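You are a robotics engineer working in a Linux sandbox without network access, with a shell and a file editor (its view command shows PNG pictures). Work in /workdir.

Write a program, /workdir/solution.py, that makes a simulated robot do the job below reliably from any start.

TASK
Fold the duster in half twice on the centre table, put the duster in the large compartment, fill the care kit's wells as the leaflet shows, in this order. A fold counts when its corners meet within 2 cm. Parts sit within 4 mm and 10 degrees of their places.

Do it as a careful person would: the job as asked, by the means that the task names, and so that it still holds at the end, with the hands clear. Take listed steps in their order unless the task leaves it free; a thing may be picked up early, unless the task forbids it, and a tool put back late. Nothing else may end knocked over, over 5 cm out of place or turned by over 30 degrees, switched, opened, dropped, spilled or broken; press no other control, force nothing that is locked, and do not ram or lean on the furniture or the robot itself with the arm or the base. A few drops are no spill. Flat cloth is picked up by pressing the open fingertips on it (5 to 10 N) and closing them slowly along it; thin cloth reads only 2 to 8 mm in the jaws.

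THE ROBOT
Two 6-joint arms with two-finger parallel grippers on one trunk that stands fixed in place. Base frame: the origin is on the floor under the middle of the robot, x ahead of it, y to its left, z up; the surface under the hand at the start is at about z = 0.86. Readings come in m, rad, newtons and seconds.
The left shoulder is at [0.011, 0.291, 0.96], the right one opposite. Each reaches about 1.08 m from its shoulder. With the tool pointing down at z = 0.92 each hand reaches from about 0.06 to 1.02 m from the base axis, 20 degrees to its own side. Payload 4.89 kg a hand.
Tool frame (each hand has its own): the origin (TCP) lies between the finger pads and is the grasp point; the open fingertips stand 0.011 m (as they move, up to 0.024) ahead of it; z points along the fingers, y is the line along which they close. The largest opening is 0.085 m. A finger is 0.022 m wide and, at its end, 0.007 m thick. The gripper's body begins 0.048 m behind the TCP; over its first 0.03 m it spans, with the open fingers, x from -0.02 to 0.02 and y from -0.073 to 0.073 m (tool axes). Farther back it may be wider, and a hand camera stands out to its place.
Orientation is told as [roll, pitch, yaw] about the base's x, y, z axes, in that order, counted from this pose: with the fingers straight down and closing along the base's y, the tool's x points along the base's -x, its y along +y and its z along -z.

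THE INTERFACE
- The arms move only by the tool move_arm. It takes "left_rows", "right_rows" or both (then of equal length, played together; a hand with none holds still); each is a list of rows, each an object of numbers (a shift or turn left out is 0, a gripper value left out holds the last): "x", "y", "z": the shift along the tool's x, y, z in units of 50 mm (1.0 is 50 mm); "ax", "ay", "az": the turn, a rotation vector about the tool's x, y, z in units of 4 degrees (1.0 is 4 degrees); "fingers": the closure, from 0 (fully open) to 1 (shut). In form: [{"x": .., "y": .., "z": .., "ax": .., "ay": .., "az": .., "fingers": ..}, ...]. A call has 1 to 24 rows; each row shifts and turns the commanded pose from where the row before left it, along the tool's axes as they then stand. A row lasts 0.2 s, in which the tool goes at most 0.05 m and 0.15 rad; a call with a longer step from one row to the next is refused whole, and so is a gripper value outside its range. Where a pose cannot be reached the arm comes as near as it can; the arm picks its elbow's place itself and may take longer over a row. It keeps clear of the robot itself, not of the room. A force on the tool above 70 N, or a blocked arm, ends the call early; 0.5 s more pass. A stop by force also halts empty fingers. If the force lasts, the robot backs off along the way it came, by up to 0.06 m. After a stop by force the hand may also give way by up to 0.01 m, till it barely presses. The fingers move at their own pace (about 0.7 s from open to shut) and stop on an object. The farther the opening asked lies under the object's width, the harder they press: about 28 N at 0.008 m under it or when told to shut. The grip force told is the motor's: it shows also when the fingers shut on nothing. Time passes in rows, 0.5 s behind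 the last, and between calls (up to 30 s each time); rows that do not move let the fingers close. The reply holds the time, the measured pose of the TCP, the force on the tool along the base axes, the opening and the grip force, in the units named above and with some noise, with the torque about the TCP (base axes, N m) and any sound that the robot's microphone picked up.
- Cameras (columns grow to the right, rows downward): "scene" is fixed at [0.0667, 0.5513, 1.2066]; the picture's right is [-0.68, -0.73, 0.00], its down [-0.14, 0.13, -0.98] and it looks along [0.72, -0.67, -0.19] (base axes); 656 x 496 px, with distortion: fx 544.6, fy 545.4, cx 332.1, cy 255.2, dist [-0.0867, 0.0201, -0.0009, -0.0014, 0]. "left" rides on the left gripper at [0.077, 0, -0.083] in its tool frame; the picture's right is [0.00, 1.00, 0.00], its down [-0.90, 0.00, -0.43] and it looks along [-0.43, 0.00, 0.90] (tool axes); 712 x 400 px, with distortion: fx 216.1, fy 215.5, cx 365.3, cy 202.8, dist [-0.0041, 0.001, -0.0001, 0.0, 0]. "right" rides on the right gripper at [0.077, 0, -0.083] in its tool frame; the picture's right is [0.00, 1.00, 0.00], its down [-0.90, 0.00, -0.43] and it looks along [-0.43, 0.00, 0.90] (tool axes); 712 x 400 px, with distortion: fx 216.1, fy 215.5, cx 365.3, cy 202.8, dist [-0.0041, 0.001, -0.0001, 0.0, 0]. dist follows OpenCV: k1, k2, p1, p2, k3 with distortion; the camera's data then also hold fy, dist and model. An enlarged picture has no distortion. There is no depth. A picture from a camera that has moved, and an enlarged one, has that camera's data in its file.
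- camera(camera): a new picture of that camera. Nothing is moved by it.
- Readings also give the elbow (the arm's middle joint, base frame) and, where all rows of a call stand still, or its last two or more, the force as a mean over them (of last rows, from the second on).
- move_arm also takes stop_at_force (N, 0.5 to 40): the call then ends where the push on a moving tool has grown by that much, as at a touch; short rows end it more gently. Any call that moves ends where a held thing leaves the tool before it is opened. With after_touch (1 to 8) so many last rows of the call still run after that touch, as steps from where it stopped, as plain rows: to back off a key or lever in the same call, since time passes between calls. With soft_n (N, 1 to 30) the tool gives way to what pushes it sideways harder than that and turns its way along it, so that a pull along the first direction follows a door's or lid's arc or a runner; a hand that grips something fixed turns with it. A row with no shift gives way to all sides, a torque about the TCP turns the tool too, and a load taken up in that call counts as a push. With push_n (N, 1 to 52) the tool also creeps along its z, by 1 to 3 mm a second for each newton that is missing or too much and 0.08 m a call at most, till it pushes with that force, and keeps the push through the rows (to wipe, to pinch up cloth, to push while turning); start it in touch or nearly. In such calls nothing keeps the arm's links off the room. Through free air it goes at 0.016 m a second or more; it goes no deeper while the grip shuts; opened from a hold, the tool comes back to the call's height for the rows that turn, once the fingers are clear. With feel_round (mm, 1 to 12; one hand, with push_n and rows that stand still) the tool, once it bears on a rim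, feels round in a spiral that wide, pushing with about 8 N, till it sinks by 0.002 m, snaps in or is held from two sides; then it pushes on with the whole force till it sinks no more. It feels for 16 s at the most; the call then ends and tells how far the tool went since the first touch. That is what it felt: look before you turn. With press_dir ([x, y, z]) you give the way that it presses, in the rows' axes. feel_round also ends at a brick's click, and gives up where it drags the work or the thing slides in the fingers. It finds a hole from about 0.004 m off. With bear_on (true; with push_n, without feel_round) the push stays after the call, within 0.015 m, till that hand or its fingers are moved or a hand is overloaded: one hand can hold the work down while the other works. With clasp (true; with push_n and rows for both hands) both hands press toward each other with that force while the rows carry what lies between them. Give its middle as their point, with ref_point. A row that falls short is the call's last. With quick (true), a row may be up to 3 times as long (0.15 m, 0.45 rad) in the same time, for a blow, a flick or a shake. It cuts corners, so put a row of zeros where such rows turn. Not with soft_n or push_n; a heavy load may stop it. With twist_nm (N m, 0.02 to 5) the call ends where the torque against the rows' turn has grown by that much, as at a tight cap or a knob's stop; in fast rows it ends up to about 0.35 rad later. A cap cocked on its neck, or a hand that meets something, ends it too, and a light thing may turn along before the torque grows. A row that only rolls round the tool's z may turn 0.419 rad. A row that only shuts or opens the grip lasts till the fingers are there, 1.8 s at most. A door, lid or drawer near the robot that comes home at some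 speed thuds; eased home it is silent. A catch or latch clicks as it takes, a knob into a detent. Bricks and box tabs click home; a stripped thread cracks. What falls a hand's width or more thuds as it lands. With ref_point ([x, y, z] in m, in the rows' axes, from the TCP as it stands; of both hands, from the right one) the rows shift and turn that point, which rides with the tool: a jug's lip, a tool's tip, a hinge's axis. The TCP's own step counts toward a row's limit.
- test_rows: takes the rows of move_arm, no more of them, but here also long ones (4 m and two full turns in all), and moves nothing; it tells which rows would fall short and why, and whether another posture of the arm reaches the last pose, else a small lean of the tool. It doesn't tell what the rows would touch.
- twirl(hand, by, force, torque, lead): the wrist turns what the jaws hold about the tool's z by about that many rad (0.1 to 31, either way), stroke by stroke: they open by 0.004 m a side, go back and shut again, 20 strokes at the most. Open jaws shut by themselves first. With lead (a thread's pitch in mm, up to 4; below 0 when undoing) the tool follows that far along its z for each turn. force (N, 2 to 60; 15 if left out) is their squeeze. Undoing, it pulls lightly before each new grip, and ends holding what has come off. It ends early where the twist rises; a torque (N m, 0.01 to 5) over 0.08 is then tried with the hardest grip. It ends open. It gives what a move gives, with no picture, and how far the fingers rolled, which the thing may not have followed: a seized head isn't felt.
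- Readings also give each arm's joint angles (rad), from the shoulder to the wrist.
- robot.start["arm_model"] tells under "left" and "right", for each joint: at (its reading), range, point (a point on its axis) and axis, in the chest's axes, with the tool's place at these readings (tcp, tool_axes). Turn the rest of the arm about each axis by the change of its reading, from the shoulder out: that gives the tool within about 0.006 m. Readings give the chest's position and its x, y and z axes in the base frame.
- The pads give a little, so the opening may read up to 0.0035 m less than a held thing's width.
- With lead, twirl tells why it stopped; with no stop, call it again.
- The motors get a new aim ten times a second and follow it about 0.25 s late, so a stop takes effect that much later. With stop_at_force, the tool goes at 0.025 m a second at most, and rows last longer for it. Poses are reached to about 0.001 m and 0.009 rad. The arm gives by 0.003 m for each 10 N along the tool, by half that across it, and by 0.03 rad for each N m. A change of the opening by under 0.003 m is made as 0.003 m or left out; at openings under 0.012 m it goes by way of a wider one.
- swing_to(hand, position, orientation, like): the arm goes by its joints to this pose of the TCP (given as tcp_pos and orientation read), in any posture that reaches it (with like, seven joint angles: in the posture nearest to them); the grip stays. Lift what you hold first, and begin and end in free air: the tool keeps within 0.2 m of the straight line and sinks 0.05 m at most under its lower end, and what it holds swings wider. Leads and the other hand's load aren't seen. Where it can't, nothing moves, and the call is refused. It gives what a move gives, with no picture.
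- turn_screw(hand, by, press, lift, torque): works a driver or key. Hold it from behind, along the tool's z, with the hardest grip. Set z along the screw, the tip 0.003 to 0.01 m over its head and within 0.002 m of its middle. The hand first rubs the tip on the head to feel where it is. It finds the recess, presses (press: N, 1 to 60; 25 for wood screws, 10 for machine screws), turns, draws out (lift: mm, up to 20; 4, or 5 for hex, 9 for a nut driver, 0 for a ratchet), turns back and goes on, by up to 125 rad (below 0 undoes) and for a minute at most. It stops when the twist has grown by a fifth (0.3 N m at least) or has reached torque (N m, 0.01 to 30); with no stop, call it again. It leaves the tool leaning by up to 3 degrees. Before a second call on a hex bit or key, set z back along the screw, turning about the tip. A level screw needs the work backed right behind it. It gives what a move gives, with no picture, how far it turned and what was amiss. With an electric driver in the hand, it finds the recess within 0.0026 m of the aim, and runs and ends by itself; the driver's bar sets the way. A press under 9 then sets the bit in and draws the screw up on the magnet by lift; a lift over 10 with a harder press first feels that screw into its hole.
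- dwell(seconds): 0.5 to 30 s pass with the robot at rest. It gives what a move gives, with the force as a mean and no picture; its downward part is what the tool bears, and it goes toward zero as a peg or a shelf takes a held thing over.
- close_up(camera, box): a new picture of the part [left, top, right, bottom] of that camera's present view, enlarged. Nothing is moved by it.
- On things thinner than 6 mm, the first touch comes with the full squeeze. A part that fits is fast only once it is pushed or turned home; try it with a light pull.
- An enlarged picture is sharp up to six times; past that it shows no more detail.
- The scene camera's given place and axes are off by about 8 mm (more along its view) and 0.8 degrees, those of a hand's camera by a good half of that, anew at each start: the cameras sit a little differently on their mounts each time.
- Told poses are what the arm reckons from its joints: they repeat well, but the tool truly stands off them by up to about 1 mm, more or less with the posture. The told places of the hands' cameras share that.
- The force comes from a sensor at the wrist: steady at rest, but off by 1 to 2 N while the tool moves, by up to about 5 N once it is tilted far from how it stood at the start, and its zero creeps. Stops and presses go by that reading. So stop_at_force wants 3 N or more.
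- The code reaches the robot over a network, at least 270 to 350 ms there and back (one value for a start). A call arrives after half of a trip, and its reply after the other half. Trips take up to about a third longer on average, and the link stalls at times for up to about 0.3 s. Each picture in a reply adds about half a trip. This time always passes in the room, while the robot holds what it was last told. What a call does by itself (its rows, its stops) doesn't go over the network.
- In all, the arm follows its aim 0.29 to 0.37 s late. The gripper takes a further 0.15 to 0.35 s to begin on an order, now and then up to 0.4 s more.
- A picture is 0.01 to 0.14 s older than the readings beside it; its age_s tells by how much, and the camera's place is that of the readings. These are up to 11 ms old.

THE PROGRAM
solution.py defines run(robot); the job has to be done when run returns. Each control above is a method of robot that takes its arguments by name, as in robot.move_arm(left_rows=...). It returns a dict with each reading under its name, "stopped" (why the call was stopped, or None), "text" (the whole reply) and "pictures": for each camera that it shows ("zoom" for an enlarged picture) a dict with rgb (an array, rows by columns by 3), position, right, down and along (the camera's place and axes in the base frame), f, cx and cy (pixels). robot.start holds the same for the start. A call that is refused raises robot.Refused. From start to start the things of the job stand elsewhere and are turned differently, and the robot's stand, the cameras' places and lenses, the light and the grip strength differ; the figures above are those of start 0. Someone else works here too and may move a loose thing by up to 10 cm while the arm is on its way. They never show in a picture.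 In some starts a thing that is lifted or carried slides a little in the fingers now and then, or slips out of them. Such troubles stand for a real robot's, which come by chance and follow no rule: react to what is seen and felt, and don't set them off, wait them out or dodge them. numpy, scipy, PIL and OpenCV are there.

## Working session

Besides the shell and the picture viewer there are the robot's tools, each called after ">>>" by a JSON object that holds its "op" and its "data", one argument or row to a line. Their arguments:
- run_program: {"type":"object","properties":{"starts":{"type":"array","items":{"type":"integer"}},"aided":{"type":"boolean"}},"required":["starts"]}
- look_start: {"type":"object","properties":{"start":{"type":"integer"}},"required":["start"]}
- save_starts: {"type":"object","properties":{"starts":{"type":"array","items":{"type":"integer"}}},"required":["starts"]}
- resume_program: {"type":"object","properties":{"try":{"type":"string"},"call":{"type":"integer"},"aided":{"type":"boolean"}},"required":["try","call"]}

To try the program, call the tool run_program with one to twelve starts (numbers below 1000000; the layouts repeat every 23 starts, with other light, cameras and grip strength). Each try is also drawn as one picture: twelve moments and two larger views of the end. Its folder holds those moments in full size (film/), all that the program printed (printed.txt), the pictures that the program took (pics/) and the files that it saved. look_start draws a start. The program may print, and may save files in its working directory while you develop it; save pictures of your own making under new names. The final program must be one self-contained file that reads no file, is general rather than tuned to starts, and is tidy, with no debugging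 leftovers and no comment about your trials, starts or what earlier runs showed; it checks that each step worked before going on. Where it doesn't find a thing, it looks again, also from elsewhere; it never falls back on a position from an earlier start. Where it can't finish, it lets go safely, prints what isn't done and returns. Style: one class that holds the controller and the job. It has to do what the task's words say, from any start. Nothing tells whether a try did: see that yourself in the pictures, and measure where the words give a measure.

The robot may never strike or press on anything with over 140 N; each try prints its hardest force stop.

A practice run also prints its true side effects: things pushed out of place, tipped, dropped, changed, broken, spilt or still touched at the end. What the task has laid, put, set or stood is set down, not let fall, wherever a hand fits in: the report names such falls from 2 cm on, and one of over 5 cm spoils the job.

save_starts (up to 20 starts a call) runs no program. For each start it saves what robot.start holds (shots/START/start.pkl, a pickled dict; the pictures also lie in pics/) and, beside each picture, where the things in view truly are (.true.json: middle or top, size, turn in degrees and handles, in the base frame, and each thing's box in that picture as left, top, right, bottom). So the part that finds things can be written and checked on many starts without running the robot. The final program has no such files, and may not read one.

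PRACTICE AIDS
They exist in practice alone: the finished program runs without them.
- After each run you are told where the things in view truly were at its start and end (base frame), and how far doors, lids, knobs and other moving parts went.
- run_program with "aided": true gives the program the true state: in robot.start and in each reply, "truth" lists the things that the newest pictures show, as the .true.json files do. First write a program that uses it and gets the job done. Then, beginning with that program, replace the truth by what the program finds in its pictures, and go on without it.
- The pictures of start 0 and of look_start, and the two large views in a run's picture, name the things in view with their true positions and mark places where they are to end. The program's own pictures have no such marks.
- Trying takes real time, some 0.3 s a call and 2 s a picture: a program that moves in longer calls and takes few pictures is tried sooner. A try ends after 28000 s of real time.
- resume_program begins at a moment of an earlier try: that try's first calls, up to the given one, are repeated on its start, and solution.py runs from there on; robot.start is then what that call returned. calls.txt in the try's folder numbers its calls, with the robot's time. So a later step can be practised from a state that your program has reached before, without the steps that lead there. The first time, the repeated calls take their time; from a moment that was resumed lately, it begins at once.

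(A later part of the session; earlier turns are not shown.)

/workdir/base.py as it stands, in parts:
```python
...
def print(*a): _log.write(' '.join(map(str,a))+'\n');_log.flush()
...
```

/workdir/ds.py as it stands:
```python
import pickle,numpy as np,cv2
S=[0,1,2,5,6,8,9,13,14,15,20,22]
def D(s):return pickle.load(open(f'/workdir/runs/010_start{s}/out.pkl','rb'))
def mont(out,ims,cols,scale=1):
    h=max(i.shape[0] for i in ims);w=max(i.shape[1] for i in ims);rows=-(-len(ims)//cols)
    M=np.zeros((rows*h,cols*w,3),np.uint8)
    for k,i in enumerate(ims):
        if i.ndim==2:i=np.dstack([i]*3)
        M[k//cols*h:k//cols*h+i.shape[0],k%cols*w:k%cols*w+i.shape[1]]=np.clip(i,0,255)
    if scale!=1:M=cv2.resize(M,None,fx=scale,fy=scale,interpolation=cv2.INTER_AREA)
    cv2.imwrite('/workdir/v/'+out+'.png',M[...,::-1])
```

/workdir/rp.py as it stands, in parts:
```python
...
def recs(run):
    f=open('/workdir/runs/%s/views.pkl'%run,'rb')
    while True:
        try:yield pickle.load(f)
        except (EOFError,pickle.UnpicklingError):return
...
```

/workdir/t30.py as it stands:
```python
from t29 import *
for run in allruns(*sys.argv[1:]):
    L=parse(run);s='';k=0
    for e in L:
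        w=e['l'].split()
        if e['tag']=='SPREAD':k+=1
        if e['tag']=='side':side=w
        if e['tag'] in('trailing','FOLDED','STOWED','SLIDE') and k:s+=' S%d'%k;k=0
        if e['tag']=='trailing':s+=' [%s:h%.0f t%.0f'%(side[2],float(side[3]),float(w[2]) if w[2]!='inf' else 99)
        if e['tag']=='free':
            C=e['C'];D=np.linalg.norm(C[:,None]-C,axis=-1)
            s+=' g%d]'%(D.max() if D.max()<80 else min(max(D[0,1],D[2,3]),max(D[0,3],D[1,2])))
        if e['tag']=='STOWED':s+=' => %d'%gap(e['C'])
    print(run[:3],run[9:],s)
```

>>> {"op": "run_program", "data": {
  "starts": [2010,2011,2012,2013,2014,2015,2016,2017,2018,2019,2020,2021],
  "aided": true
}}

```text
start 2010: the program ran to its end; ended at 568 s after 253 calls; force stops 0; side effects: none; picture: runs/044_start2010/film.png
truly, at the start (base frame, m): duster middle [0.776, 0.135, 0.88], its own corners [[0.8, 0.026, 0.861], [0.82, 0.114, 0.861], [0.766, 0.247, 0.861], [0.725, 0.057, 0.866]], 20% lying open; centre table top [1.015, 0.05, 0.86], turned 90.0 degrees; large compartment top [0.779, -0.211, 0.875], turned -90.0 degrees; polish bottle middle [0.681, 0.02, 0.877], turned 178.0 degrees; fret oil bottle middle [0.598, -0.391, 0.911], turned 26.0 degrees; dusting brush middle [0.634, -0.097, 0.906], turned -39.0 degrees; guitar slide middle [0.726, -0.066, 0.899], turned -161.0 degrees; bridge pin tube middle [0.716, -0.471, 0.895], turned -100.0 degrees; lube stick middle [0.568, -0.201, 0.869], turned 97.0 degrees; pick tin middle [0.581, -0.322, 0.882], turned 74.0 degrees; wax pot middle [0.674, -0.53, 0.875], turned 2.0 degrees; packing work board middle [0.745, -0.27, 0.865], turned -90.0 degrees; care kit case middle [0.779, -0.27, 0.883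], turned -90.0 degrees
truly, at the end (base frame, m): duster middle [0.777, -0.209, 0.879], its own corners [[0.705, -0.281, 0.876], [0.703, -0.271, 0.879], [0.705, -0.279, 0.881], [0.708, -0.274, 0.883]], 27% lying open; centre table top [1.015, 0.05, 0.86], turned 90.0 degrees; large compartment top [0.779, -0.211, 0.875], turned -90.0 degrees; polish bottle middle [0.634, -0.259, 0.92], turned 108.0 degrees; fret oil bottle middle [0.598, -0.391, 0.911], turned 26.0 degrees; dusting brush middle [0.645, -0.451, 0.906], turned -69.0 degrees; guitar slide middle [0.647, -0.175, 0.899], turned -171.0 degrees; bridge pin tube middle [0.716, -0.471, 0.895], turned -100.0 degrees; lube stick middle [0.568, -0.201, 0.869], turned 97.0 degrees; pick tin middle [0.581, -0.322, 0.882], turned 74.0 degrees; wax pot middle [0.674, -0.53, 0.875], turned 2.0 degrees; packing work board middle [0.745, -0.27, 0.865], turned -90.0 degrees; care kit case middle [0.779, -0.27, 0.883], turned -90.0 degrees
truly, parts that move: gummed tape dispenser lever turns from 0 (shut) to 40 (open) degrees: -0 at the start, -0 to -0 on the way, -0 at the end; guitar g tuning peg turns from -360 (shut) to 360 (open) degrees: 0 at the start, 0 to 0 on the way, 0 at the end; guitar high e string slides from 0 (shut) to 4 (open) mm: -0 at the start, -0 to -0 on the way, -0 at the end
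Not done: the fret oil is not in its well; the polish is not in its well; the slide is not in its well; the brush is not in its well; the lube stick is not in its well; the pin tube is not in its well; the wax pot is not in its well; the pick tin is not in its well.

start 2011: the program ran to its end; ended at 549 s after 235 calls; force stops 0; side effects: none; picture: runs/044_start2011/film.png
truly, at the start (base frame, m): duster middle [0.768, 0.151, 0.88], its own corners [[0.771, 0.037, 0.861], [0.812, 0.131, 0.861], [0.779, 0.264, 0.861], [0.719, 0.065, 0.87]], 23% lying open; centre table top [1.015, 0.0, 0.86], turned 90.0 degrees; large compartment top [0.779, -0.261, 0.875], turned -90.0 degrees; polish bottle middle [0.65, -0.117, 0.92], turned 81.0 degrees; fret oil bottle middle [0.618, -0.353, 0.911], turned 161.0 degrees; dusting brush middle [0.633, -0.239, 0.906], turned -90.0 degrees; guitar slide middle [0.729, -0.122, 0.899], turned -103.0 degrees; bridge pin tube middle [0.586, -0.266, 0.885], turned 97.0 degrees; lube stick middle [0.602, -0.426, 0.893], turned 24.0 degrees; pick tin middle [0.707, -0.53, 0.887], turned 145.0 degrees; wax pot middle [0.636, -0.577, 0.875], turned 6.0 degrees; packing work board middle [0.745, -0.32, 0.865], turned -90.0 degrees; care kit case middle [0.779, -0.32, 0.883], turned -90.0 degrees
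truly, at the end (base frame, m): duster middle [0.776, -0.263, 0.878], its own corners [[0.701, -0.328, 0.88], [0.705, -0.33, 0.881], [0.706, -0.334, 0.878], [0.705, -0.332, 0.88]], 27% lying open; centre table top [1.015, 0.0, 0.86], turned 90.0 degrees; large compartment top [0.779, -0.261, 0.875], turned -90.0 degrees; polish bottle middle [0.631, -0.491, 0.92], turned 58.0 degrees; fret oil bottle middle [0.618, -0.353, 0.911], turned 161.0 degrees; dusting brush middle [0.602, -0.272, 0.88], turned -34.0 degrees; guitar slide middle [0.645, -0.298, 0.899], turned -53.0 degrees; bridge pin tube middle [0.582, -0.262, 0.885], turned 98.0 degrees; lube stick middle [0.602, -0.426, 0.893], turned 24.0 degrees; pick tin middle [0.707, -0.53, 0.887], turned 145.0 degrees; wax pot middle [0.636, -0.577, 0.875], turned 6.0 degrees; packing work board middle [0.745, -0.32, 0.865], turned -90.0 degrees; care kit case middle [0.779, -0.32, 0.883], turned -90.0 degrees
truly, parts that move: gummed tape dispenser lever turns from 0 (shut) to 40 (open) degrees: -0 at the start, -0 to -0 on the way, -0 at the end; guitar b tuning peg turns from -360 (shut) to 360 (open) degrees: 0 at the start, 0 to 0 on the way, 0 at the end; guitar g tuning peg turns from -360 (shut) to 360 (open) degrees: 0 at the start, 0 to 0 on the way, 0 at the end; guitar high e string slides from 0 (shut) to 4 (open) mm: -0 at the start, -0 to -0 on the way, -0 at the end
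Not done: the fret oil is not in its well; the polish is not in its well; the slide is not in its well; the brush is not in its well; the lube stick is not in its well; the pin tube is not in its well; the wax pot is not in its well; the pick tin is not in its well.

start 2012: the program ran to its end; ended at 531 s after 221 calls; force stops 0; side effects: none; picture: runs/044_start2012/film.png
truly, at the start (base frame, m): duster middle [0.774, 0.129, 0.88], its own corners [[0.857, 0.042, 0.861], [0.834, 0.152, 0.861], [0.751, 0.226, 0.861], [0.748, 0.028, 0.875]], 24% lying open; centre table top [1.065, 0.0, 0.86], turned 90.0 degrees; large compartment top [0.829, -0.261, 0.875], turned -90.0 degrees; polish bottle middle [0.756, -0.116, 0.92], turned 59.0 degrees; fret oil bottle middle [0.653, -0.127, 0.911], turned 9.0 degrees; dusting brush middle [0.688, -0.175, 0.906], turned -85.0 degrees; guitar slide middle [0.648, -0.28, 0.899], turned 91.0 degrees; bridge pin tube middle [0.687, -0.334, 0.895], turned 147.0 degrees; lube stick middle [0.759, -0.517, 0.893], turned -149.0 degrees; pick tin middle [0.677, -0.48, 0.887], turned -171.0 degrees; wax pot middle [0.696, -0.541, 0.888], turned 132.0 degrees; packing work board middle [0.795, -0.32, 0.865], turned -90.0 degrees; care kit case middle [0.829, -0.32, 0.883], turned -90.0 degrees
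truly, at the end (base frame, m): duster middle [0.827, -0.263, 0.878], its own corners [[0.753, -0.33, 0.881], [0.759, -0.331, 0.882], [0.76, -0.335, 0.876], [0.758, -0.332, 0.88]], 27% lying open; centre table top [1.065, 0.0, 0.86], turned 90.0 degrees; large compartment top [0.829, -0.261, 0.875], turned -90.0 degrees; polish bottle middle [0.68, -0.408, 0.92], turned 29.0 degrees; fret oil bottle middle [0.693, -0.238, 0.911], turned -11.0 degrees; dusting brush middle [0.688, -0.175, 0.906], turned -85.0 degrees; guitar slide middle [0.648, -0.28, 0.899], turned 91.0 degrees; bridge pin tube middle [0.687, -0.334, 0.895], turned 147.0 degrees; lube stick middle [0.759, -0.517, 0.893], turned -149.0 degrees; pick tin middle [0.677, -0.48, 0.887], turned -171.0 degrees; wax pot middle [0.696, -0.541, 0.888], turned 132.0 degrees
truly, parts that move: gummed tape dispenser lever turns from 0 (shut) to 40 (open) degrees: -0 at the start, -0 to -0 on the way, -0 at the end; guitar high e tuning peg turns from -360 (shut) to 360 (open) degrees: 0 at the start, 0 to 0 on the way, 0 at the end
Not done: the fret oil is not in its well; the polish is not in its well; the slide is not in its well; the brush is not in its well; the lube stick is not in its well; the pin tube is not in its well; the wax pot is not in its well; the pick tin is not in its well.

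start 2013: the program ran to its end; ended at 601 s after 253 calls; force stops 0; side effects: none; picture: runs/044_start2013/film.png
truly, at the start (base frame, m): duster middle [0.771, 0.232, 0.88], its own corners [[0.761, 0.117, 0.861], [0.814, 0.214, 0.861], [0.797, 0.342, 0.861], [0.703, 0.155, 0.868]], 23% lying open; centre table top [1.065, 0.05, 0.86], turned 90.0 degrees; large compartment top [0.829, -0.211, 0.875], turned -90.0 degrees; polish bottle middle [0.7, 0.023, 0.877], turned 1.0 degrees; fret oil bottle middle [0.634, -0.126, 0.901], turned -124.0 degrees; dusting brush middle [0.762, -0.072, 0.906], turned 41.0 degrees; guitar slide middle [0.653, -0.234, 0.899], turned 42.0 degrees; bridge pin tube middle [0.619, -0.348, 0.871], turned -87.0 degrees; lube stick middle [0.666, -0.172, 0.893], turned -151.0 degrees; pick tin middle [0.683, -0.403, 0.887], turned -90.0 degrees; wax pot middle [0.606, -0.292, 0.875], turned -95.0 degrees; packing work board middle [0.795, -0.27, 0.865], turned -90.0 degrees; care kit case middle [0.829, -0.27, 0.883], turned -90.0 degrees
truly, at the end (base frame, m): duster middle [0.825, -0.209, 0.879], its own corners [[0.758, -0.28, 0.88], [0.76, -0.281, 0.882], [0.758, -0.282, 0.876], [0.752, -0.273, 0.878]], 26% lying open; centre table top [1.065, 0.05, 0.86], turned 90.0 degrees; large compartment top [0.829, -0.211, 0.875], turned -90.0 degrees; polish bottle middle [0.682, -0.296, 0.92], turned -46.0 degrees; fret oil bottle middle [0.634, -0.126, 0.901], turned -124.0 degrees; dusting brush middle [0.765, -0.464, 0.906], turned 21.0 degrees; guitar slide middle [0.653, -0.234, 0.899], turned 42.0 degrees; bridge pin tube middle [0.619, -0.348, 0.871], turned -87.0 degrees; lube stick middle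 [0.666, -0.172, 0.893], turned -151.0 degrees; pick tin middle [0.683, -0.403, 0.887], turned -90.0 degrees; wax pot middle [0.606, -0.292, 0.875], turned -95.0 degrees
truly, parts that move: gummed tape dispenser lever turns from 0 (shut) to 40 (open) degrees: -0 at the start, -0 to -0 on the way, -0 at the end
Not done: the fret oil is not in its well; the polish is not in its well; the slide is not in its well; the brush is not in its well; the lube stick is not in its well; the pin tube is not in its well; the wax pot is not in its well; the pick tin is not in its well.

start 2014: the program ran to its end; ended at 510 s after 214 calls; force stops 0; side effects: none; picture: runs/044_start2014/film.png
truly, at the start (base frame, m): duster middle [0.822, 0.185, 0.88], its own corners [[0.86, 0.074, 0.861], [0.867, 0.189, 0.861], [0.826, 0.291, 0.861], [0.777, 0.105, 0.861]], 22% lying open; centre table top [1.065, 0.1, 0.86], turned 90.0 degrees; large compartment top [0.829, -0.161, 0.875], turned -90.0 degrees; polish bottle middle [0.651, 0.081, 0.877], turned 180.0 degrees; fret oil bottle middle [0.649, -0.058, 0.911], turned -129.0 degrees; dusting brush middle [0.668, -0.161, 0.906], turned 139.0 degrees; guitar slide middle [0.679, -0.306, 0.899], turned -125.0 degrees; bridge pin tube middle [0.685, -0.454, 0.885], turned -68.0 degrees; lube stick middle [0.622, -0.252, 0.869], turned 87.0 degrees; pick tin middle [0.667, -0.396, 0.887], turned -136.0 degrees; wax pot middle [0.768, -0.486, 0.875], turned 178.0 degrees; packing work board middle [0.795, -0.22, 0.865], turned -90.0 degrees; care kit case middle [0.829, -0.22, 0.883], turned -90.0 degrees
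truly, at the end (base frame, m): duster middle [0.823, -0.162, 0.879], its own corners [[0.751, -0.228, 0.878], [0.752, -0.234, 0.876], [0.756, -0.232, 0.881], [0.757, -0.231, 0.879]], 26% lying open; centre table top [1.065, 0.1, 0.86], turned 90.0 degrees; large compartment top [0.829, -0.161, 0.875], turned -90.0 degrees; polish bottle middle [0.671, -0.534, 0.91], turned 13.0 degrees; fret oil bottle middle [0.695, -0.221, 0.911], turned -149.0 degrees; dusting brush middle [0.668, -0.161, 0.906], turned 139.0 degrees; guitar slide middle [0.679, -0.306, 0.899], turned -125.0 degrees; bridge pin tube middle [0.685, -0.454, 0.885], turned -68.0 degrees; lube stick middle [0.622, -0.252, 0.869], turned 87.0 degrees; pick tin middle [0.667, -0.396, 0.887], turned -136.0 degrees; wax pot middle [0.768, -0.486, 0.875], turned 178.0 degrees
truly, parts that move: gummed tape dispenser lever turns from 0 (shut) to 40 (open) degrees: -0 at the start, -0 to -0 on the way, -0 at the end; guitar high e string slides from 0 (shut) to 4 (open) mm: -0 at the start, -0 to -0 on the way, -0 at the end
Not done: the fret oil is not in its well; the polish is not in its well; the slide is not in its well; the brush is not in its well; the lube stick is not in its well; the pin tube is not in its well; the wax pot is not in its well; the pick tin is not in its well.

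start 2015: the program ran to its end; ended at 571 s after 234 calls; force stops 0; side effects: none; picture: runs/044_start2015/film.png
truly, at the start (base frame, m): duster middle [0.717, 0.29, 0.882], its own corners [[0.744, 0.181, 0.861], [0.764, 0.294, 0.861], [0.689, 0.392, 0.861], [0.705, 0.203, 0.866]], 19% lying open; centre table top [1.065, 0.2, 0.86], turned 90.0 degrees; large compartment top [0.829, -0.061, 0.875], turned -90.0 degrees; polish bottle middle [0.683, 0.076, 0.92], turned -90.0 degrees; fret oil bottle middle [0.76, 0.144, 0.873], turned 5.0 degrees; dusting brush middle [0.653, -0.046, 0.906], turned 82.0 degrees; guitar slide middle [0.683, -0.093, 0.899], turned -90.0 degrees; bridge pin tube middle [0.683, -0.146, 0.895], turned -90.0 degrees; lube stick middle [0.664, 0.007, 0.893], turned 167.0 degrees; pick tin middle [0.61, -0.298, 0.878], turned 87.0 degrees; wax pot middle [0.777, -0.316, 0.888], turned -88.0 degrees; packing work board middle [0.795, -0.12, 0.865], turned -90.0 degrees; care kit case middle [0.829, -0.12, 0.883], turned -90.0 degrees
truly, at the end (base frame, m): duster middle [0.825, -0.058, 0.881], its own corners [[0.761, -0.129, 0.88], [0.758, -0.127, 0.883], [0.757, -0.126, 0.885], [0.758, -0.131, 0.876]], 25% lying open; centre table top [1.065, 0.2, 0.86], turned 90.0 degrees; large compartment top [0.829, -0.061, 0.875], turned -90.0 degrees; polish bottle middle [0.679, -0.23, 0.92], turned -120.0 degrees; fret oil bottle middle [0.722, -0.409, 0.873], turned 90.0 degrees; dusting brush middle [0.653, -0.046, 0.906], turned 82.0 degrees; guitar slide middle [0.683, -0.093, 0.899], turned -90.0 degrees; bridge pin tube middle [0.683, -0.146, 0.895], turned -90.0 degrees; lube stick middle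 [0.664, 0.007, 0.893], turned 167.0 degrees; pick tin middle [0.61, -0.298, 0.878], turned 87.0 degrees; wax pot middle [0.777, -0.316, 0.888], turned -88.0 degrees
truly, parts that move: gummed tape dispenser lever turns from 0 (shut) to 40 (open) degrees: -0 at the start, -0 to -0 on the way, -0 at the end; guitar high e string slides from 0 (shut) to 4 (open) mm: -0 at the start, -0 to -0 on the way, -0 at the end
Not done: the fret oil is not in its well; the polish is not in its well; the slide is not in its well; the brush is not in its well; the lube stick is not in its well; the pin tube is not in its well; the wax pot is not in its well; the pick tin is not in its well.

start 2016: the program ran to its end; ended at 484 s after 210 calls; force stops 0; side effects: none; picture: runs/044_start2016/film.png
truly, at the start (base frame, m): duster middle [0.707, 0.157, 0.876], its own corners [[0.798, 0.047, 0.861], [0.755, 0.172, 0.861], [0.701, 0.262, 0.861], [0.577, 0.127, 0.861]], 30% lying open; centre table top [1.015, 0.1, 0.86], turned 90.0 degrees; large compartment top [0.779, -0.161, 0.875], turned -90.0 degrees; polish bottle middle [0.665, 0.065, 0.877], turned 0.0 degrees; fret oil bottle middle [0.729, -0.024, 0.911], turned -160.0 degrees; dusting brush middle [0.584, -0.043, 0.896], turned 93.0 degrees; guitar slide middle [0.618, -0.235, 0.899], turned -39.0 degrees; bridge pin tube middle [0.627, -0.142, 0.895], turned 32.0 degrees; lube stick middle [0.705, -0.439, 0.893], turned 172.0 degrees; pick tin middle [0.633, -0.353, 0.887], turned -90.0 degrees; wax pot middle [0.573, -0.484, 0.875], turned 93.0 degrees; packing work board middle [0.745, -0.22, 0.865], turned -90.0 degrees; care kit case middle [0.779, -0.22, 0.883], turned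 -90.0 degrees
truly, at the end (base frame, m): duster middle [0.781, -0.159, 0.879], its own corners [[0.706, -0.224, 0.878], [0.716, -0.232, 0.876], [0.709, -0.23, 0.882], [0.71, -0.229, 0.877]], 26% lying open; centre table top [1.015, 0.1, 0.86], turned 90.0 degrees; large compartment top [0.779, -0.161, 0.875], turned -90.0 degrees; polish bottle middle [0.767, -0.497, 0.91], turned -99.0 degrees; fret oil bottle middle [0.776, -0.413, 0.911], turned -179.0 degrees; dusting brush middle [0.645, -0.185, 0.906], turned 83.0 degrees; guitar slide middle [0.618, -0.235, 0.899], turned -39.0 degrees; bridge pin tube middle [0.627, -0.142, 0.895], turned 32.0 degrees; lube stick middle [0.705, -0.439, 0.893], turned 172.0 degrees; pick tin middle [0.633, -0.353, 0.887], turned -90.0 degrees; wax pot middle [0.573, -0.484, 0.875], turned 93.0 degrees; packing work board middle [0.745, -0.22, 0.865], turned -90.0 degrees
truly, parts that move: gummed tape dispenser lever turns from 0 (shut) to 40 (open) degrees: -0 at the start, -0 to -0 on the way, -0 at the end; guitar high e string slides from 0 (shut) to 4 (open) mm: -0 at the start, -0 to -0 on the way, -0 at the end
Not done: the fret oil is not in its well; the polish is not in its well; the slide is not in its well; the brush is not in its well; the lube stick is not in its well; the pin tube is not in its well; the wax pot is not in its well; the pick tin is not in its well.

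start 2017: the program ran to its end; ended at 569 s after 242 calls; force stops 0; side effects: none; picture: runs/044_start2017/film.png
truly, at the start (base frame, m): duster middle [0.778, 0.281, 0.881], its own corners [[0.826, 0.176, 0.861], [0.818, 0.289, 0.861], [0.737, 0.382, 0.861], [0.752, 0.192, 0.861]], 20% lying open; centre table top [1.065, 0.2, 0.86], turned 90.0 degrees; large compartment top [0.829, -0.061, 0.875], turned -90.0 degrees; polish bottle middle [0.751, 0.087, 0.92], turned -71.0 degrees; fret oil bottle middle [0.649, -0.26, 0.911], turned -75.0 degrees; dusting brush middle [0.655, -0.318, 0.906], turned 55.0 degrees; guitar slide middle [0.655, -0.048, 0.899], turned -151.0 degrees; bridge pin tube middle [0.635, 0.049, 0.885], turned 69.0 degrees; lube stick middle [0.636, -0.154, 0.883], turned -159.0 degrees; pick tin middle [0.633, -0.204, 0.882], turned 81.0 degrees; wax pot middle [0.738, -0.336, 0.888], turned 171.0 degrees; packing work board middle [0.795, -0.12, 0.865], turned -90.0 degrees; care kit case middle [0.829, -0.12, 0.883], turned -90.0 degrees
truly, at the end (base frame, m): duster middle [0.826, -0.06, 0.879], its own corners [[0.755, -0.131, 0.884], [0.756, -0.125, 0.884], [0.758, -0.127, 0.89], [0.754, -0.133, 0.877]], 26% lying open; centre table top [1.065, 0.2, 0.86], turned 90.0 degrees; large compartment top [0.829, -0.061, 0.875], turned -90.0 degrees; polish bottle middle [0.678, -0.109, 0.92], turned -91.0 degrees; fret oil bottle middle [0.649, -0.26, 0.911], turned -75.0 degrees; dusting brush middle [0.655, -0.318, 0.906], turned 55.0 degrees; guitar slide middle [0.655, -0.048, 0.899], turned -151.0 degrees; bridge pin tube middle [0.814, -0.313, 0.895], turned 56.0 degrees; lube stick middle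 [0.636, -0.154, 0.883], turned -159.0 degrees; pick tin middle [0.633, -0.204, 0.882], turned 81.0 degrees; wax pot middle [0.738, -0.336, 0.888], turned 171.0 degrees
truly, parts that move: gummed tape dispenser lever turns from 0 (shut) to 40 (open) degrees: -0 at the start, -0 to -0 on the way, -0 at the end; guitar g tuning peg turns from -360 (shut) to 360 (open) degrees: 0 at the start, 0 to 0 on the way, 0 at the end; guitar high e string slides from 0 (shut) to 4 (open) mm: -0 at the start, -0 to -0 on the way, -0 at the end
Not done: the fret oil is not in its well; the polish is not in its well; the slide is not in its well; the brush is not in its well; the lube stick is not in its well; the pin tube is not in its well; the wax pot is not in its well; the pick tin is not in its well.

start 2018: the program ran to its end; ended at 562 s after 243 calls; force stops 0; side effects: none; picture: runs/044_start2018/film.png
truly, at the start (base frame, m): duster middle [0.701, 0.21, 0.881], its own corners [[0.729, 0.099, 0.861], [0.75, 0.204, 0.861], [0.69, 0.314, 0.861], [0.686, 0.153, 0.861]], 20% lying open; centre table top [1.015, 0.1, 0.86], turned 90.0 degrees; large compartment top [0.779, -0.161, 0.875], turned -90.0 degrees; polish bottle middle [0.648, -0.016, 0.92], turned 93.0 degrees; fret oil bottle middle [0.715, -0.005, 0.911], turned 65.0 degrees; dusting brush middle [0.641, -0.124, 0.906], turned -7.0 degrees; guitar slide middle [0.636, -0.184, 0.899], turned -131.0 degrees; bridge pin tube middle [0.69, -0.435, 0.895], turned 3.0 degrees; lube stick middle [0.645, -0.077, 0.893], turned -120.0 degrees; pick tin middle [0.632, -0.324, 0.887], turned 124.0 degrees; wax pot middle [0.553, -0.246, 0.875], turned 79.0 degrees; packing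 work board middle [0.745, -0.22, 0.865], turned -90.0 degrees; care kit case middle [0.779, -0.22, 0.883], turned -90.0 degrees
truly, at the end (base frame, m): duster middle [0.792, -0.408, 0.88], its own corners [[0.797, -0.509, 0.872], [0.79, -0.503, 0.874], [0.792, -0.503, 0.876], [0.791, -0.499, 0.879]], 26% lying open; centre table top [1.015, 0.1, 0.86], turned 90.0 degrees; large compartment top [0.818, -0.411, 0.876], turned -42.0 degrees; polish bottle middle [0.617, -0.484, 0.91], turned 57.0 degrees; fret oil bottle middle [0.644, -0.245, 0.911], turned 45.0 degrees; dusting brush middle [0.641, -0.124, 0.906], turned -7.0 degrees; guitar slide middle [0.636, -0.184, 0.899], turned -132.0 degrees; bridge pin tube middle [0.672, -0.469, 0.871], turned 0.0 degrees; lube stick middle [0.645, -0.077, 0.893], turned -120.0 degrees; pick tin middle [0.632, -0.324, 0.887], turned 124.0 degrees; wax pot middle [0.553, -0.246, 0.875], turned 79.0 degrees; packing work board middle [0.745, -0.22, 0.865], turned -90.0 degrees
truly, parts that move: gummed tape dispenser lever turns from 0 (shut) to 40 (open) degrees: -0 at the start, -0 to -0 on the way, -0 at the end; guitar g tuning peg turns from -360 (shut) to 360 (open) degrees: 0 at the start, 0 to 0 on the way, 0 at the end
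Not done: the fret oil is not in its well; the polish is not in its well; the slide is not in its well; the brush is not in its well; the lube stick is not in its well; the pin tube is not in its well; the wax pot is not in its well; the pick tin is not in its well.

start 2019: the program ran to its end; ended at 489 s after 199 calls; force stops 0; side effects: none; picture: runs/044_start2019/film.png
truly, at the start (base frame, m): duster middle [0.732, 0.224, 0.883], its own corners [[0.788, 0.129, 0.861], [0.77, 0.244, 0.861], [0.697, 0.314, 0.861], [0.736, 0.16, 0.867]], 19% lying open; centre table top [1.015, 0.1, 0.86], turned 90.0 degrees; large compartment top [0.779, -0.161, 0.875], turned -90.0 degrees; polish bottle middle [0.637, -0.004, 0.92], turned -62.0 degrees; fret oil bottle middle [0.633, -0.084, 0.911], turned -90.0 degrees; dusting brush middle [0.707, -0.414, 0.906], turned -119.0 degrees; guitar slide middle [0.613, -0.169, 0.899], turned -104.0 degrees; bridge pin tube middle [0.616, -0.281, 0.895], turned -81.0 degrees; lube stick middle [0.707, -0.022, 0.893], turned 15.0 degrees; pick tin middle [0.633, -0.353, 0.887], turned -90.0 degrees; wax pot middle [0.606, -0.403, 0.888], turned 177.0 degrees; care kit case middle [0.779, -0.22, 0.883], turned -90.0 degrees; packing work board middle [0.745, -0.22, 0.865], turned -90.0 degrees
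truly, at the end (base frame, m): duster middle [0.776, -0.162, 0.879], its own corners [[0.703, -0.233, 0.876], [0.704, -0.23, 0.878], [0.704, -0.23, 0.879], [0.709, -0.229, 0.885]], 26% lying open; centre table top [1.015, 0.1, 0.86], turned 90.0 degrees; large compartment top [0.779, -0.161, 0.875], turned -90.0 degrees; polish bottle middle [0.631, -0.485, 0.91], turned -102.0 degrees; fret oil bottle middle [0.633, -0.084, 0.911], turned -90.0 degrees; dusting brush middle [0.707, -0.414, 0.906], turned -120.0 degrees; guitar slide middle [0.613, -0.169, 0.899], turned -104.0 degrees; bridge pin tube middle [0.616, -0.281, 0.895], turned -81.0 degrees; lube stick middle [0.644, -0.221, 0.893], turned -15.0 degrees; pick tin middle [0.633, -0.353, 0.887], turned -90.0 degrees; wax pot middle [0.606, -0.403, 0.888], turned 177.0 degrees; packing work board middle [0.745, -0.22, 0.865], turned -90.0 degrees
truly, parts that move: gummed tape dispenser lever turns from 0 (shut) to 40 (open) degrees: -0 at the start, -0 to -0 on the way, -0 at the end; guitar g tuning peg turns from -360 (shut) to 360 (open) degrees: 0 at the start, 0 to 0 on the way, 0 at the end; guitar b tuning peg turns from -360 (shut) to 360 (open) degrees: 0 at the start, 0 to 0 on the way, 0 at the end; guitar high e tuning peg turns from -360 (shut) to 360 (open) degrees: 0 at the start, 0 to 0 on the way, 0 at the end; guitar high e string slides from 0 (shut) to 4 (open) mm: -0 at the start, -0 to -0 on the way, -0 at the end
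Not done: the fret oil is not in its well; the polish is not in its well; the slide is not in its well; the brush is not in its well; the lube stick is not in its well; the pin tube is not in its well; the wax pot is not in its well; the pick tin is not in its well.

start 2020: the program ran to its end; ended at 578 s after 249 calls; force stops 0; side effects: none; picture: runs/044_start2020/film.png
truly, at the start (base frame, m): duster middle [0.786, 0.226, 0.881], its own corners [[0.79, 0.109, 0.861], [0.829, 0.205, 0.861], [0.794, 0.331, 0.861], [0.755, 0.16, 0.878]], 22% lying open; centre table top [1.115, 0.1, 0.86], turned 90.0 degrees; large compartment top [0.879, -0.161, 0.875], turned -90.0 degrees; polish bottle middle [0.733, -0.024, 0.92], turned -90.0 degrees; fret oil bottle middle [0.723, -0.071, 0.911], turned 88.0 degrees; dusting brush middle [0.81, -0.012, 0.906], turned -137.0 degrees; guitar slide middle [0.721, -0.306, 0.899], turned 98.0 degrees; bridge pin tube middle [0.749, -0.204, 0.895], turned -9.0 degrees; lube stick middle [0.687, -0.421, 0.883], turned -115.0 degrees; pick tin middle [0.816, -0.436, 0.887], turned 131.0 degrees; wax pot middle [0.726, -0.482, 0.875], turned 176.0 degrees
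truly, at the end (base frame, m): duster middle [0.873, -0.162, 0.879], its own corners [[0.801, -0.233, 0.88], [0.808, -0.232, 0.884], [0.807, -0.234, 0.886], [0.804, -0.238, 0.877]], 27% lying open; centre table top [1.115, 0.1, 0.86], turned 90.0 degrees; large compartment top [0.879, -0.161, 0.875], turned -90.0 degrees; polish bottle middle [0.732, -0.138, 0.92], turned -110.0 degrees; fret oil bottle middle [0.723, -0.071, 0.911], turned 88.0 degrees; dusting brush middle [0.745, -0.379, 0.906], turned -167.0 degrees; guitar slide middle [0.721, -0.306, 0.899], turned 98.0 degrees; bridge pin tube middle [0.749, -0.204, 0.895], turned -9.0 degrees; lube stick middle [0.687, -0.421, 0.883], turned -115.0 degrees; pick tin middle [0.816, -0.436, 0.887], turned 131.0 degrees; wax pot middle [0.726, -0.482, 0.875], turned 176.0 degrees
truly, parts that move: gummed tape dispenser lever turns from 0 (shut) to 40 (open) degrees: -0 at the start, -0 to -0 on the way, -0 at the end
Not done: the fret oil is not in its well; the polish is not in its well; the slide is not in its well; the brush is not in its well; the lube stick is not in its well; the pin tube is not in its well; the wax pot is not in its well; the pick tin is not in its well.

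start 2021: the program ran to its end; ended at 500 s after 206 calls; force stops 0; side effects: none; picture: runs/044_start2021/film.png
truly, at the start (base frame, m): duster middle [0.768, 0.273, 0.88], its own corners [[0.771, 0.162, 0.861], [0.814, 0.267, 0.861], [0.784, 0.369, 0.861], [0.722, 0.196, 0.881]], 22% lying open; centre table top [1.015, 0.1, 0.86], turned 90.0 degrees; large compartment top [0.779, -0.161, 0.875], turned -90.0 degrees; polish bottle middle [0.633, -0.024, 0.92], turned -90.0 degrees; fret oil bottle middle [0.642, -0.192, 0.911], turned -81.0 degrees; dusting brush middle [0.583, -0.098, 0.896], turned -105.0 degrees; guitar slide middle [0.728, -0.422, 0.899], turned 102.0 degrees; bridge pin tube middle [0.641, -0.136, 0.895], turned -94.0 degrees; lube stick middle [0.697, 0.032, 0.869], turned -6.0 degrees; pick tin middle [0.599, -0.291, 0.887], turned -70.0 degrees; wax pot middle [0.614, -0.412, 0.888], turned -23.0 degrees; packing work board middle [0.745, -0.22, 0.865], turned -90.0 degrees; care kit case middle [0.779, -0.22, 0.883], turned -90.0 degrees
truly, at the end (base frame, m): duster middle [0.776, -0.162, 0.879], its own corners [[0.705, -0.233, 0.88], [0.708, -0.229, 0.885], [0.702, -0.231, 0.883], [0.704, -0.232, 0.882]], 26% lying open; centre table top [1.015, 0.1, 0.86], turned 90.0 degrees; large compartment top [0.779, -0.161, 0.875], turned -90.0 degrees; polish bottle middle [0.656, -0.484, 0.91], turned -130.0 degrees; fret oil bottle middle [0.642, -0.192, 0.911], turned -81.0 degrees; dusting brush middle [0.583, -0.098, 0.896], turned -105.0 degrees; guitar slide middle [0.728, -0.422, 0.899], turned 102.0 degrees; bridge pin tube middle [0.641, -0.136, 0.895], turned -94.0 degrees; lube stick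 middle [0.788, -0.485, 0.869], turned 90.0 degrees; pick tin middle [0.599, -0.291, 0.887], turned -70.0 degrees; wax pot middle [0.614, -0.412, 0.888], turned -23.0 degrees; packing work board middle [0.745, -0.22, 0.865], turned -90.0 degrees
truly, parts that move: gummed tape dispenser lever turns from 0 (shut) to 40 (open) degrees: -0 at the start, -0 to -0 on the way, -0 at the end; guitar high e string slides from 0 (shut) to 4 (open) mm: -0 at the start, -0 to -0 on the way, -0 at the end
Not done: the fret oil is not in its well; the polish is not in its well; the slide is not in its well; the brush is not in its well; the lube stick is not in its well; the pin tube is not in its well; the wax pot is not in its well; the pick tin is not in its well.
```

```bash
cd /workdir; python3 t30.py 044; grep -v "search\|mount\|CLAMP\|pinched\| apex \| under " runs/044_start2018/log.txt | sed 's/| tips.* w / w /' | cut -c1-150 | awk '$1<260 || $1>480'
```

```text
044 2010  S2 [0:h4 t7 g12] [1:h8 t6 g10] => 10
044 2011  S2 [0:h2 t5 g6] [1:h3 t4 g9] => 8
044 2012  S3 [0:h4 t6 g8] [1:h3 t4 g9] => 9
044 2013  S3 [0:h5 t8 [0:h8 t5 g29] [1:h4 t7 g12] => 12
044 2014  S2 [0:h3 t5 g3] [1:h4 t6 g7] => 7
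044 2015  S4 [0:h3 t4 g2] [1:h3 t6 g13] => 10
044 2016  S1 [0:h2 t2 g7] [1:h2 t8 g11] => 12
044 2017  S1 [0:h3 t2 [0:h2 t5 g10] [1:h2 t3 g13] => 14
044 2018  S2 [0:h5 t4 g4] [1:h4 t3 g12] => 13
044 2019  S2 [0:h4 t3 g5] [1:h3 t3 g10] => 11
044 2020  S2 [0:h6 t4 g4] [1:h4 t4 g10] => 10
044 2021  S2 [0:h3 t2 g8] [1:h4 t7 g7] => 7
   6 spot 0.628 [0.776, -0.222, 0.0]
  86 approach fret oil False 0.07 lean 0.0 True 0.521 0.001 err [0.8, 0.9, 0.0] tilt 0/0
 116 lower [0.501, 0.577, -0.098] [-0.2, 0.0, 2.0]
 124 approach polish False 0.171 lean 0.785 True 0.626 0.003 err [3.2, 1.6, 0.0] tilt 0/0
 158 SEEN 0 0.20 0.2 (180,97,1) (201,202,1) (141,312,1) (137,151,1)  w [85.1, 85.1] 0/0
 158 SPREAD tips False 0.037 0.177 (-1, 1) c0:23 c2:78 span 130 [[177.2, 120.3], [118.4, 237.1]]
 214 SEEN 0 0.31 0.3 (299,39,26) (157,143,6) (244,279,1) (247,139,9)  w [84.7, 85.1] 0/0
 214 SPREAD tips False 0.038 0.078 (-1, 1) c2:23 c3:43 span 167 [[263.2, 265.2], [257.9, 97.4]]
 489 SLID 0.26 (-16,46,-8) (-16,53,-6) (-19,52,-5) (-19,54,1)  w [85.1, 85.1] 0/0
 489 juts 6.2 [-20.6, -20.3] [44.1, 199.1]
 497 spot 0.494 [0.854, -0.454, 0.733]
 502 spot 0.511 [0.852, -0.458, 0.733]
 515 clamped 0.26 (-19,47,16) (-20,55,18) (-22,54,20) (-22,57,21)  w [4.4, 4.1] 37/37
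 518 STOW [-0.733, -0.68, 0.0] 0.6
 526 hang 0.07 (341,-418,223) (337,-411,223) (338,-410,226) (336,-408,225)  w [4.1, 4.1] 38/38
 526 watch 0.354
 526 regain 0.472 [0.117, 0.621, -0.775]
 532 watch 0.246
 532 regain 0.123 [-0.031, -0.029, -1.436]
 538 down 0.22 (257,-503,45) (251,-496,47) (251,-498,50) (250,-495,49)  w [4.1, 4.1] 37/38
 538 leans [0.6, 0.704]
 543 STOWED 0.26 (245,-512,12) (238,-506,14) (240,-506,16) (239,-502,19)  w [14.1, 14.1] 0/0
 554 spot 0.517 [0.778, -0.452, -0.733]
 559 stowed sizes [154.6, 150.1] 0.252
 562 FINISHED 0
 562 END 0.26 (245,-512,12) (238,-506,14) (240,-506,16) (239,-502,19)  w [84.7, 14.1] 0/0
```

View /workdir/runs/044_start2018/film.png

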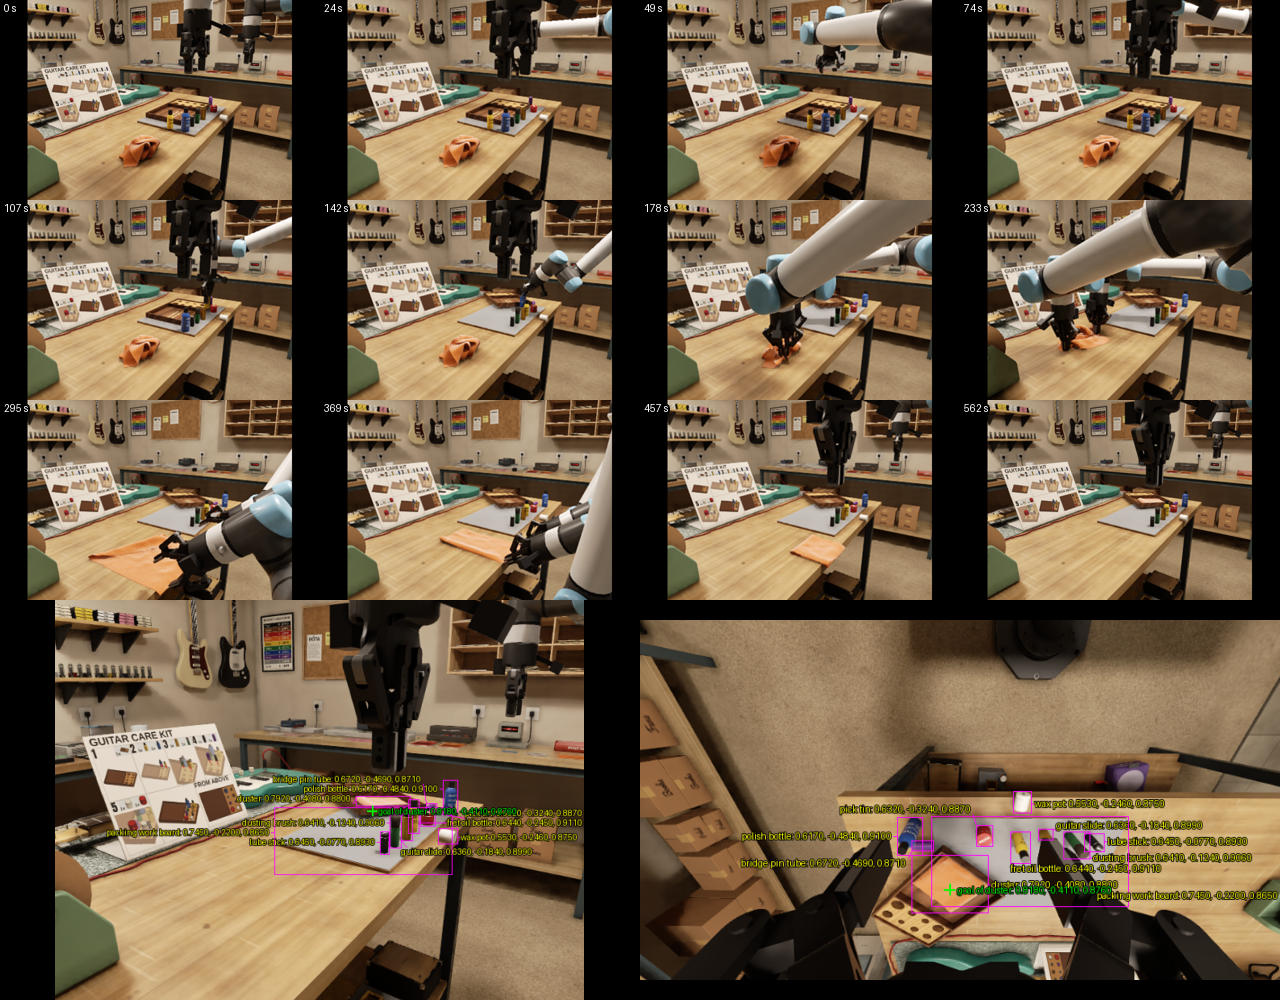

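```bash
cd /workdir && awk '$1>=60 && $1<160' runs/044_start2018/log.txt | cut -c1-170; awk '$2>95 && $2<160' runs/044_start2018/calls.txt | tr '\n' ';'; cat > tmp/b.py <<'E'
from rp import *
for r in recs('044_start2018'):
    if 80<r['t']<160 or r['t']>490:
        print(r['t'],r['by'],[(t['name'][:6],t.get('centre') or t.get('top'),t.get('turn') or t.get('yaw')) for t in r['truth'] if t['name'] in('care kit case','polish bottle','bridge pin tube')],r['state']['right_tcp_pos'])
E
PYTHONPATH=.:$PYTHONPATH python3 tmp/b.py; ls runs/044_start2018/pics | grep png | head -30 | tr '\n' ' '
```

```text
  75 search polish 3 [0.0, 0.723] err [0.1, 1.0, 1.1] tilt 0/0
  75 search pin tube 3 [0.0, 0.747] err [1.3, -0.5, -1.5] tilt 0/1
  75 search pick tin 3 [0.0, 0.89] err [0.4, 0.2, -0.5] tilt 0/2
  75 search brush 3 [0.0, 0.591] err [0.8, 0.1, -3.3] tilt 0/1
  75 search fret oil 3 [0.0, 0.73] err [0.1, 1.3, 0.7] tilt 0/1
  75 search slide 3 [0.0, 0.731] err [0.1, 0.8, 0.7] tilt 0/0
  75 search lube stick 3 [0.0, 0.882] err [0.2, 0.3, 0.3] tilt 0/1
  75 search wax pot 3 [0.0, 0.808] err [-0.7, 0.8, 0.9] tilt 91/89
  86 approach fret oil False 0.07 lean 0.0 True 0.521 0.001 err [0.8, 0.9, 0.0] tilt 0/0
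 116 lower [0.501, 0.577, -0.098] [-0.2, 0.0, 2.0]
 124 approach polish False 0.171 lean 0.785 True 0.626 0.003 err [3.2, 1.6, 0.0] tilt 0/0
 158 SEEN 0 0.20 0.2 (180,97,1) (201,202,1) (141,312,1) (137,151,1) | tips (-99,-363,289) (152,201,379) w [85.1, 85.1] 0/0
 158 SPREAD tips False 0.037 0.177 (-1, 1) c0:23 c2:78 span 130 [[177.2, 120.3], [118.4, 237.1]]
54 96.0 s move_arm;55 98.3 s move_arm;56 99.7 s dwell;57 101.5 s move_arm;58 106.9 s move_arm;59 108.2 s move_arm;60 109.4 s move_arm;61 110.9 s move_arm;62 112.0 s move_arm;63 113.2 s move_arm;64 114.3 s move_arm;65 116.1 s move_arm;66 118.1 s move_arm;67 120.4 s move_arm;68 123.5 s move_arm;69 123.8 s camera;70 124.3 s close_up;71 126.3 s move_arm;72 130.7 s move_arm;73 133.2 s move_arm;74 134.6 s dwell;75 136.7 s move_arm;76 142.5 s move_arm;77 145.4 s move_arm;78 146.8 s move_arm;79 148.0 s move_arm;80 149.3 s move_arm;81 151.2 s move_arm;82 153.4 s move_arm;83 156.6 s move_arm;84 157.9 s dwell;85 158.3 s close_up;86.0 ['approach', 'move_part', 'clear_work_area'] [('polish', [0.648, -0.016, 0.92], 93.0), ('bridge', [0.69, -0.435, 0.895], 3.0), ('care k', [0.779, -0.22, 0.883], -90.0)] [0.7156, -0.0034, 0.9898]
86.0 ['approach', 'move_part', 'clear_work_area'] [('polish', [0.648, -0.016, 0.92], 93.0), ('bridge', [0.69, -0.435, 0.895], 3.0), ('care k', [0.779, -0.22, 0.883], -90.0)] [0.7156, -0.0034, 0.9898]
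123.5 ['approach', 'move_part', 'clear_work_area'] [('polish', [0.648, -0.016, 0.92], 93.0), ('bridge', [0.69, -0.435, 0.895], 3.0), ('care k', [0.779, -0.22, 0.883], -90.0)] [0.6359, -0.0197, 1.0092]
123.5 ['approach', 'move_part', 'clear_work_area'] [('polish', [0.648, -0.016, 0.92], 93.0), ('bridge', [0.69, -0.435, 0.895], 3.0), ('care k', [0.779, -0.22, 0.883], -90.0)] [0.6359, -0.0197, 1.0092]
157.9 ['see_duster', 'fold_and_stow', 'persist'] [('polish', [0.617, -0.484, 0.91], 57.0), ('bridge', [0.672, -0.469, 0.871], 0.0)] [0.4528, -0.3619, 1.1733]
497.1 ['look', 'look_for_case', 'stow'] [('polish', [0.617, -0.484, 0.91], 57.0), ('bridge', [0.672, -0.469, 0.871], 0.0), ('care k', [0.863, -0.451, 0.882], -41.0)] [0.7581, -0.2205, 1.2227]
501.8 ['look', 'look_for_case', 'stow'] [('polish', [0.617, -0.484, 0.91], 57.0), ('bridge', [0.672, -0.469, 0.871], 0.0), ('care k', [0.863, -0.451, 0.882], -41.0)] [0.77, -0.2358, 1.2202]
526.4 ['case_was_moved', 'stow', 'fold_and_stow'] [('polish', [0.617, -0.484, 0.91], 57.0), ('bridge', [0.672, -0.469, 0.871], 0.0), ('care k', [0.863, -0.451, 0.882], -41.0)] [0.8854, -0.4049, 1.087]
531.7 ['case_was_moved', 'stow', 'fold_and_stow'] [('polish', [0.617, -0.484, 0.91], 57.0), ('bridge', [0.672, -0.469, 0.871], 0.0), ('care k', [0.863, -0.451, 0.882], -41.0)] [0.8424, -0.4534, 0.9692]
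553.6 ['look', 'look_for_case', 'lies_stowed'] [('polish', [0.617, -0.484, 0.91], 57.0), ('bridge', [0.672, -0.469, 0.871], 0.0), ('care k', [0.862, -0.451, 0.882], -42.0)] [0.7981, -0.4406, 1.2213]
558.6 ['look', 'lies_stowed', 'fold_and_stow'] [('polish', [0.617, -0.484, 0.91], 57.0), ('bridge', [0.672, -0.469, 0.871], 0.0), ('care k', [0.862, -0.451, 0.882], -42.0)] [0.8357, -0.4022, 1.1489]
000_left.png 000_right.png 000_scene.png 005_zoom.png 009_zoom.png 012_zoom.png 016_zoom.png 020_zoom.png 024_zoom.png 029_zoom.png 033_zoom.png 037_zoom.png 041_zoom.png 042_left.png 046_zoom.png 051_zoom.png 054_zoom.png 058_zoom.png 061_right.png 062_zoom.png 087_right.png 088_zoom.png 106_zoom.png 126_zoom.png 145_zoom.png 154_zoom.png 165_zoom.png 166_zoom.png 174_zoom.png 184_zoom.png 
```

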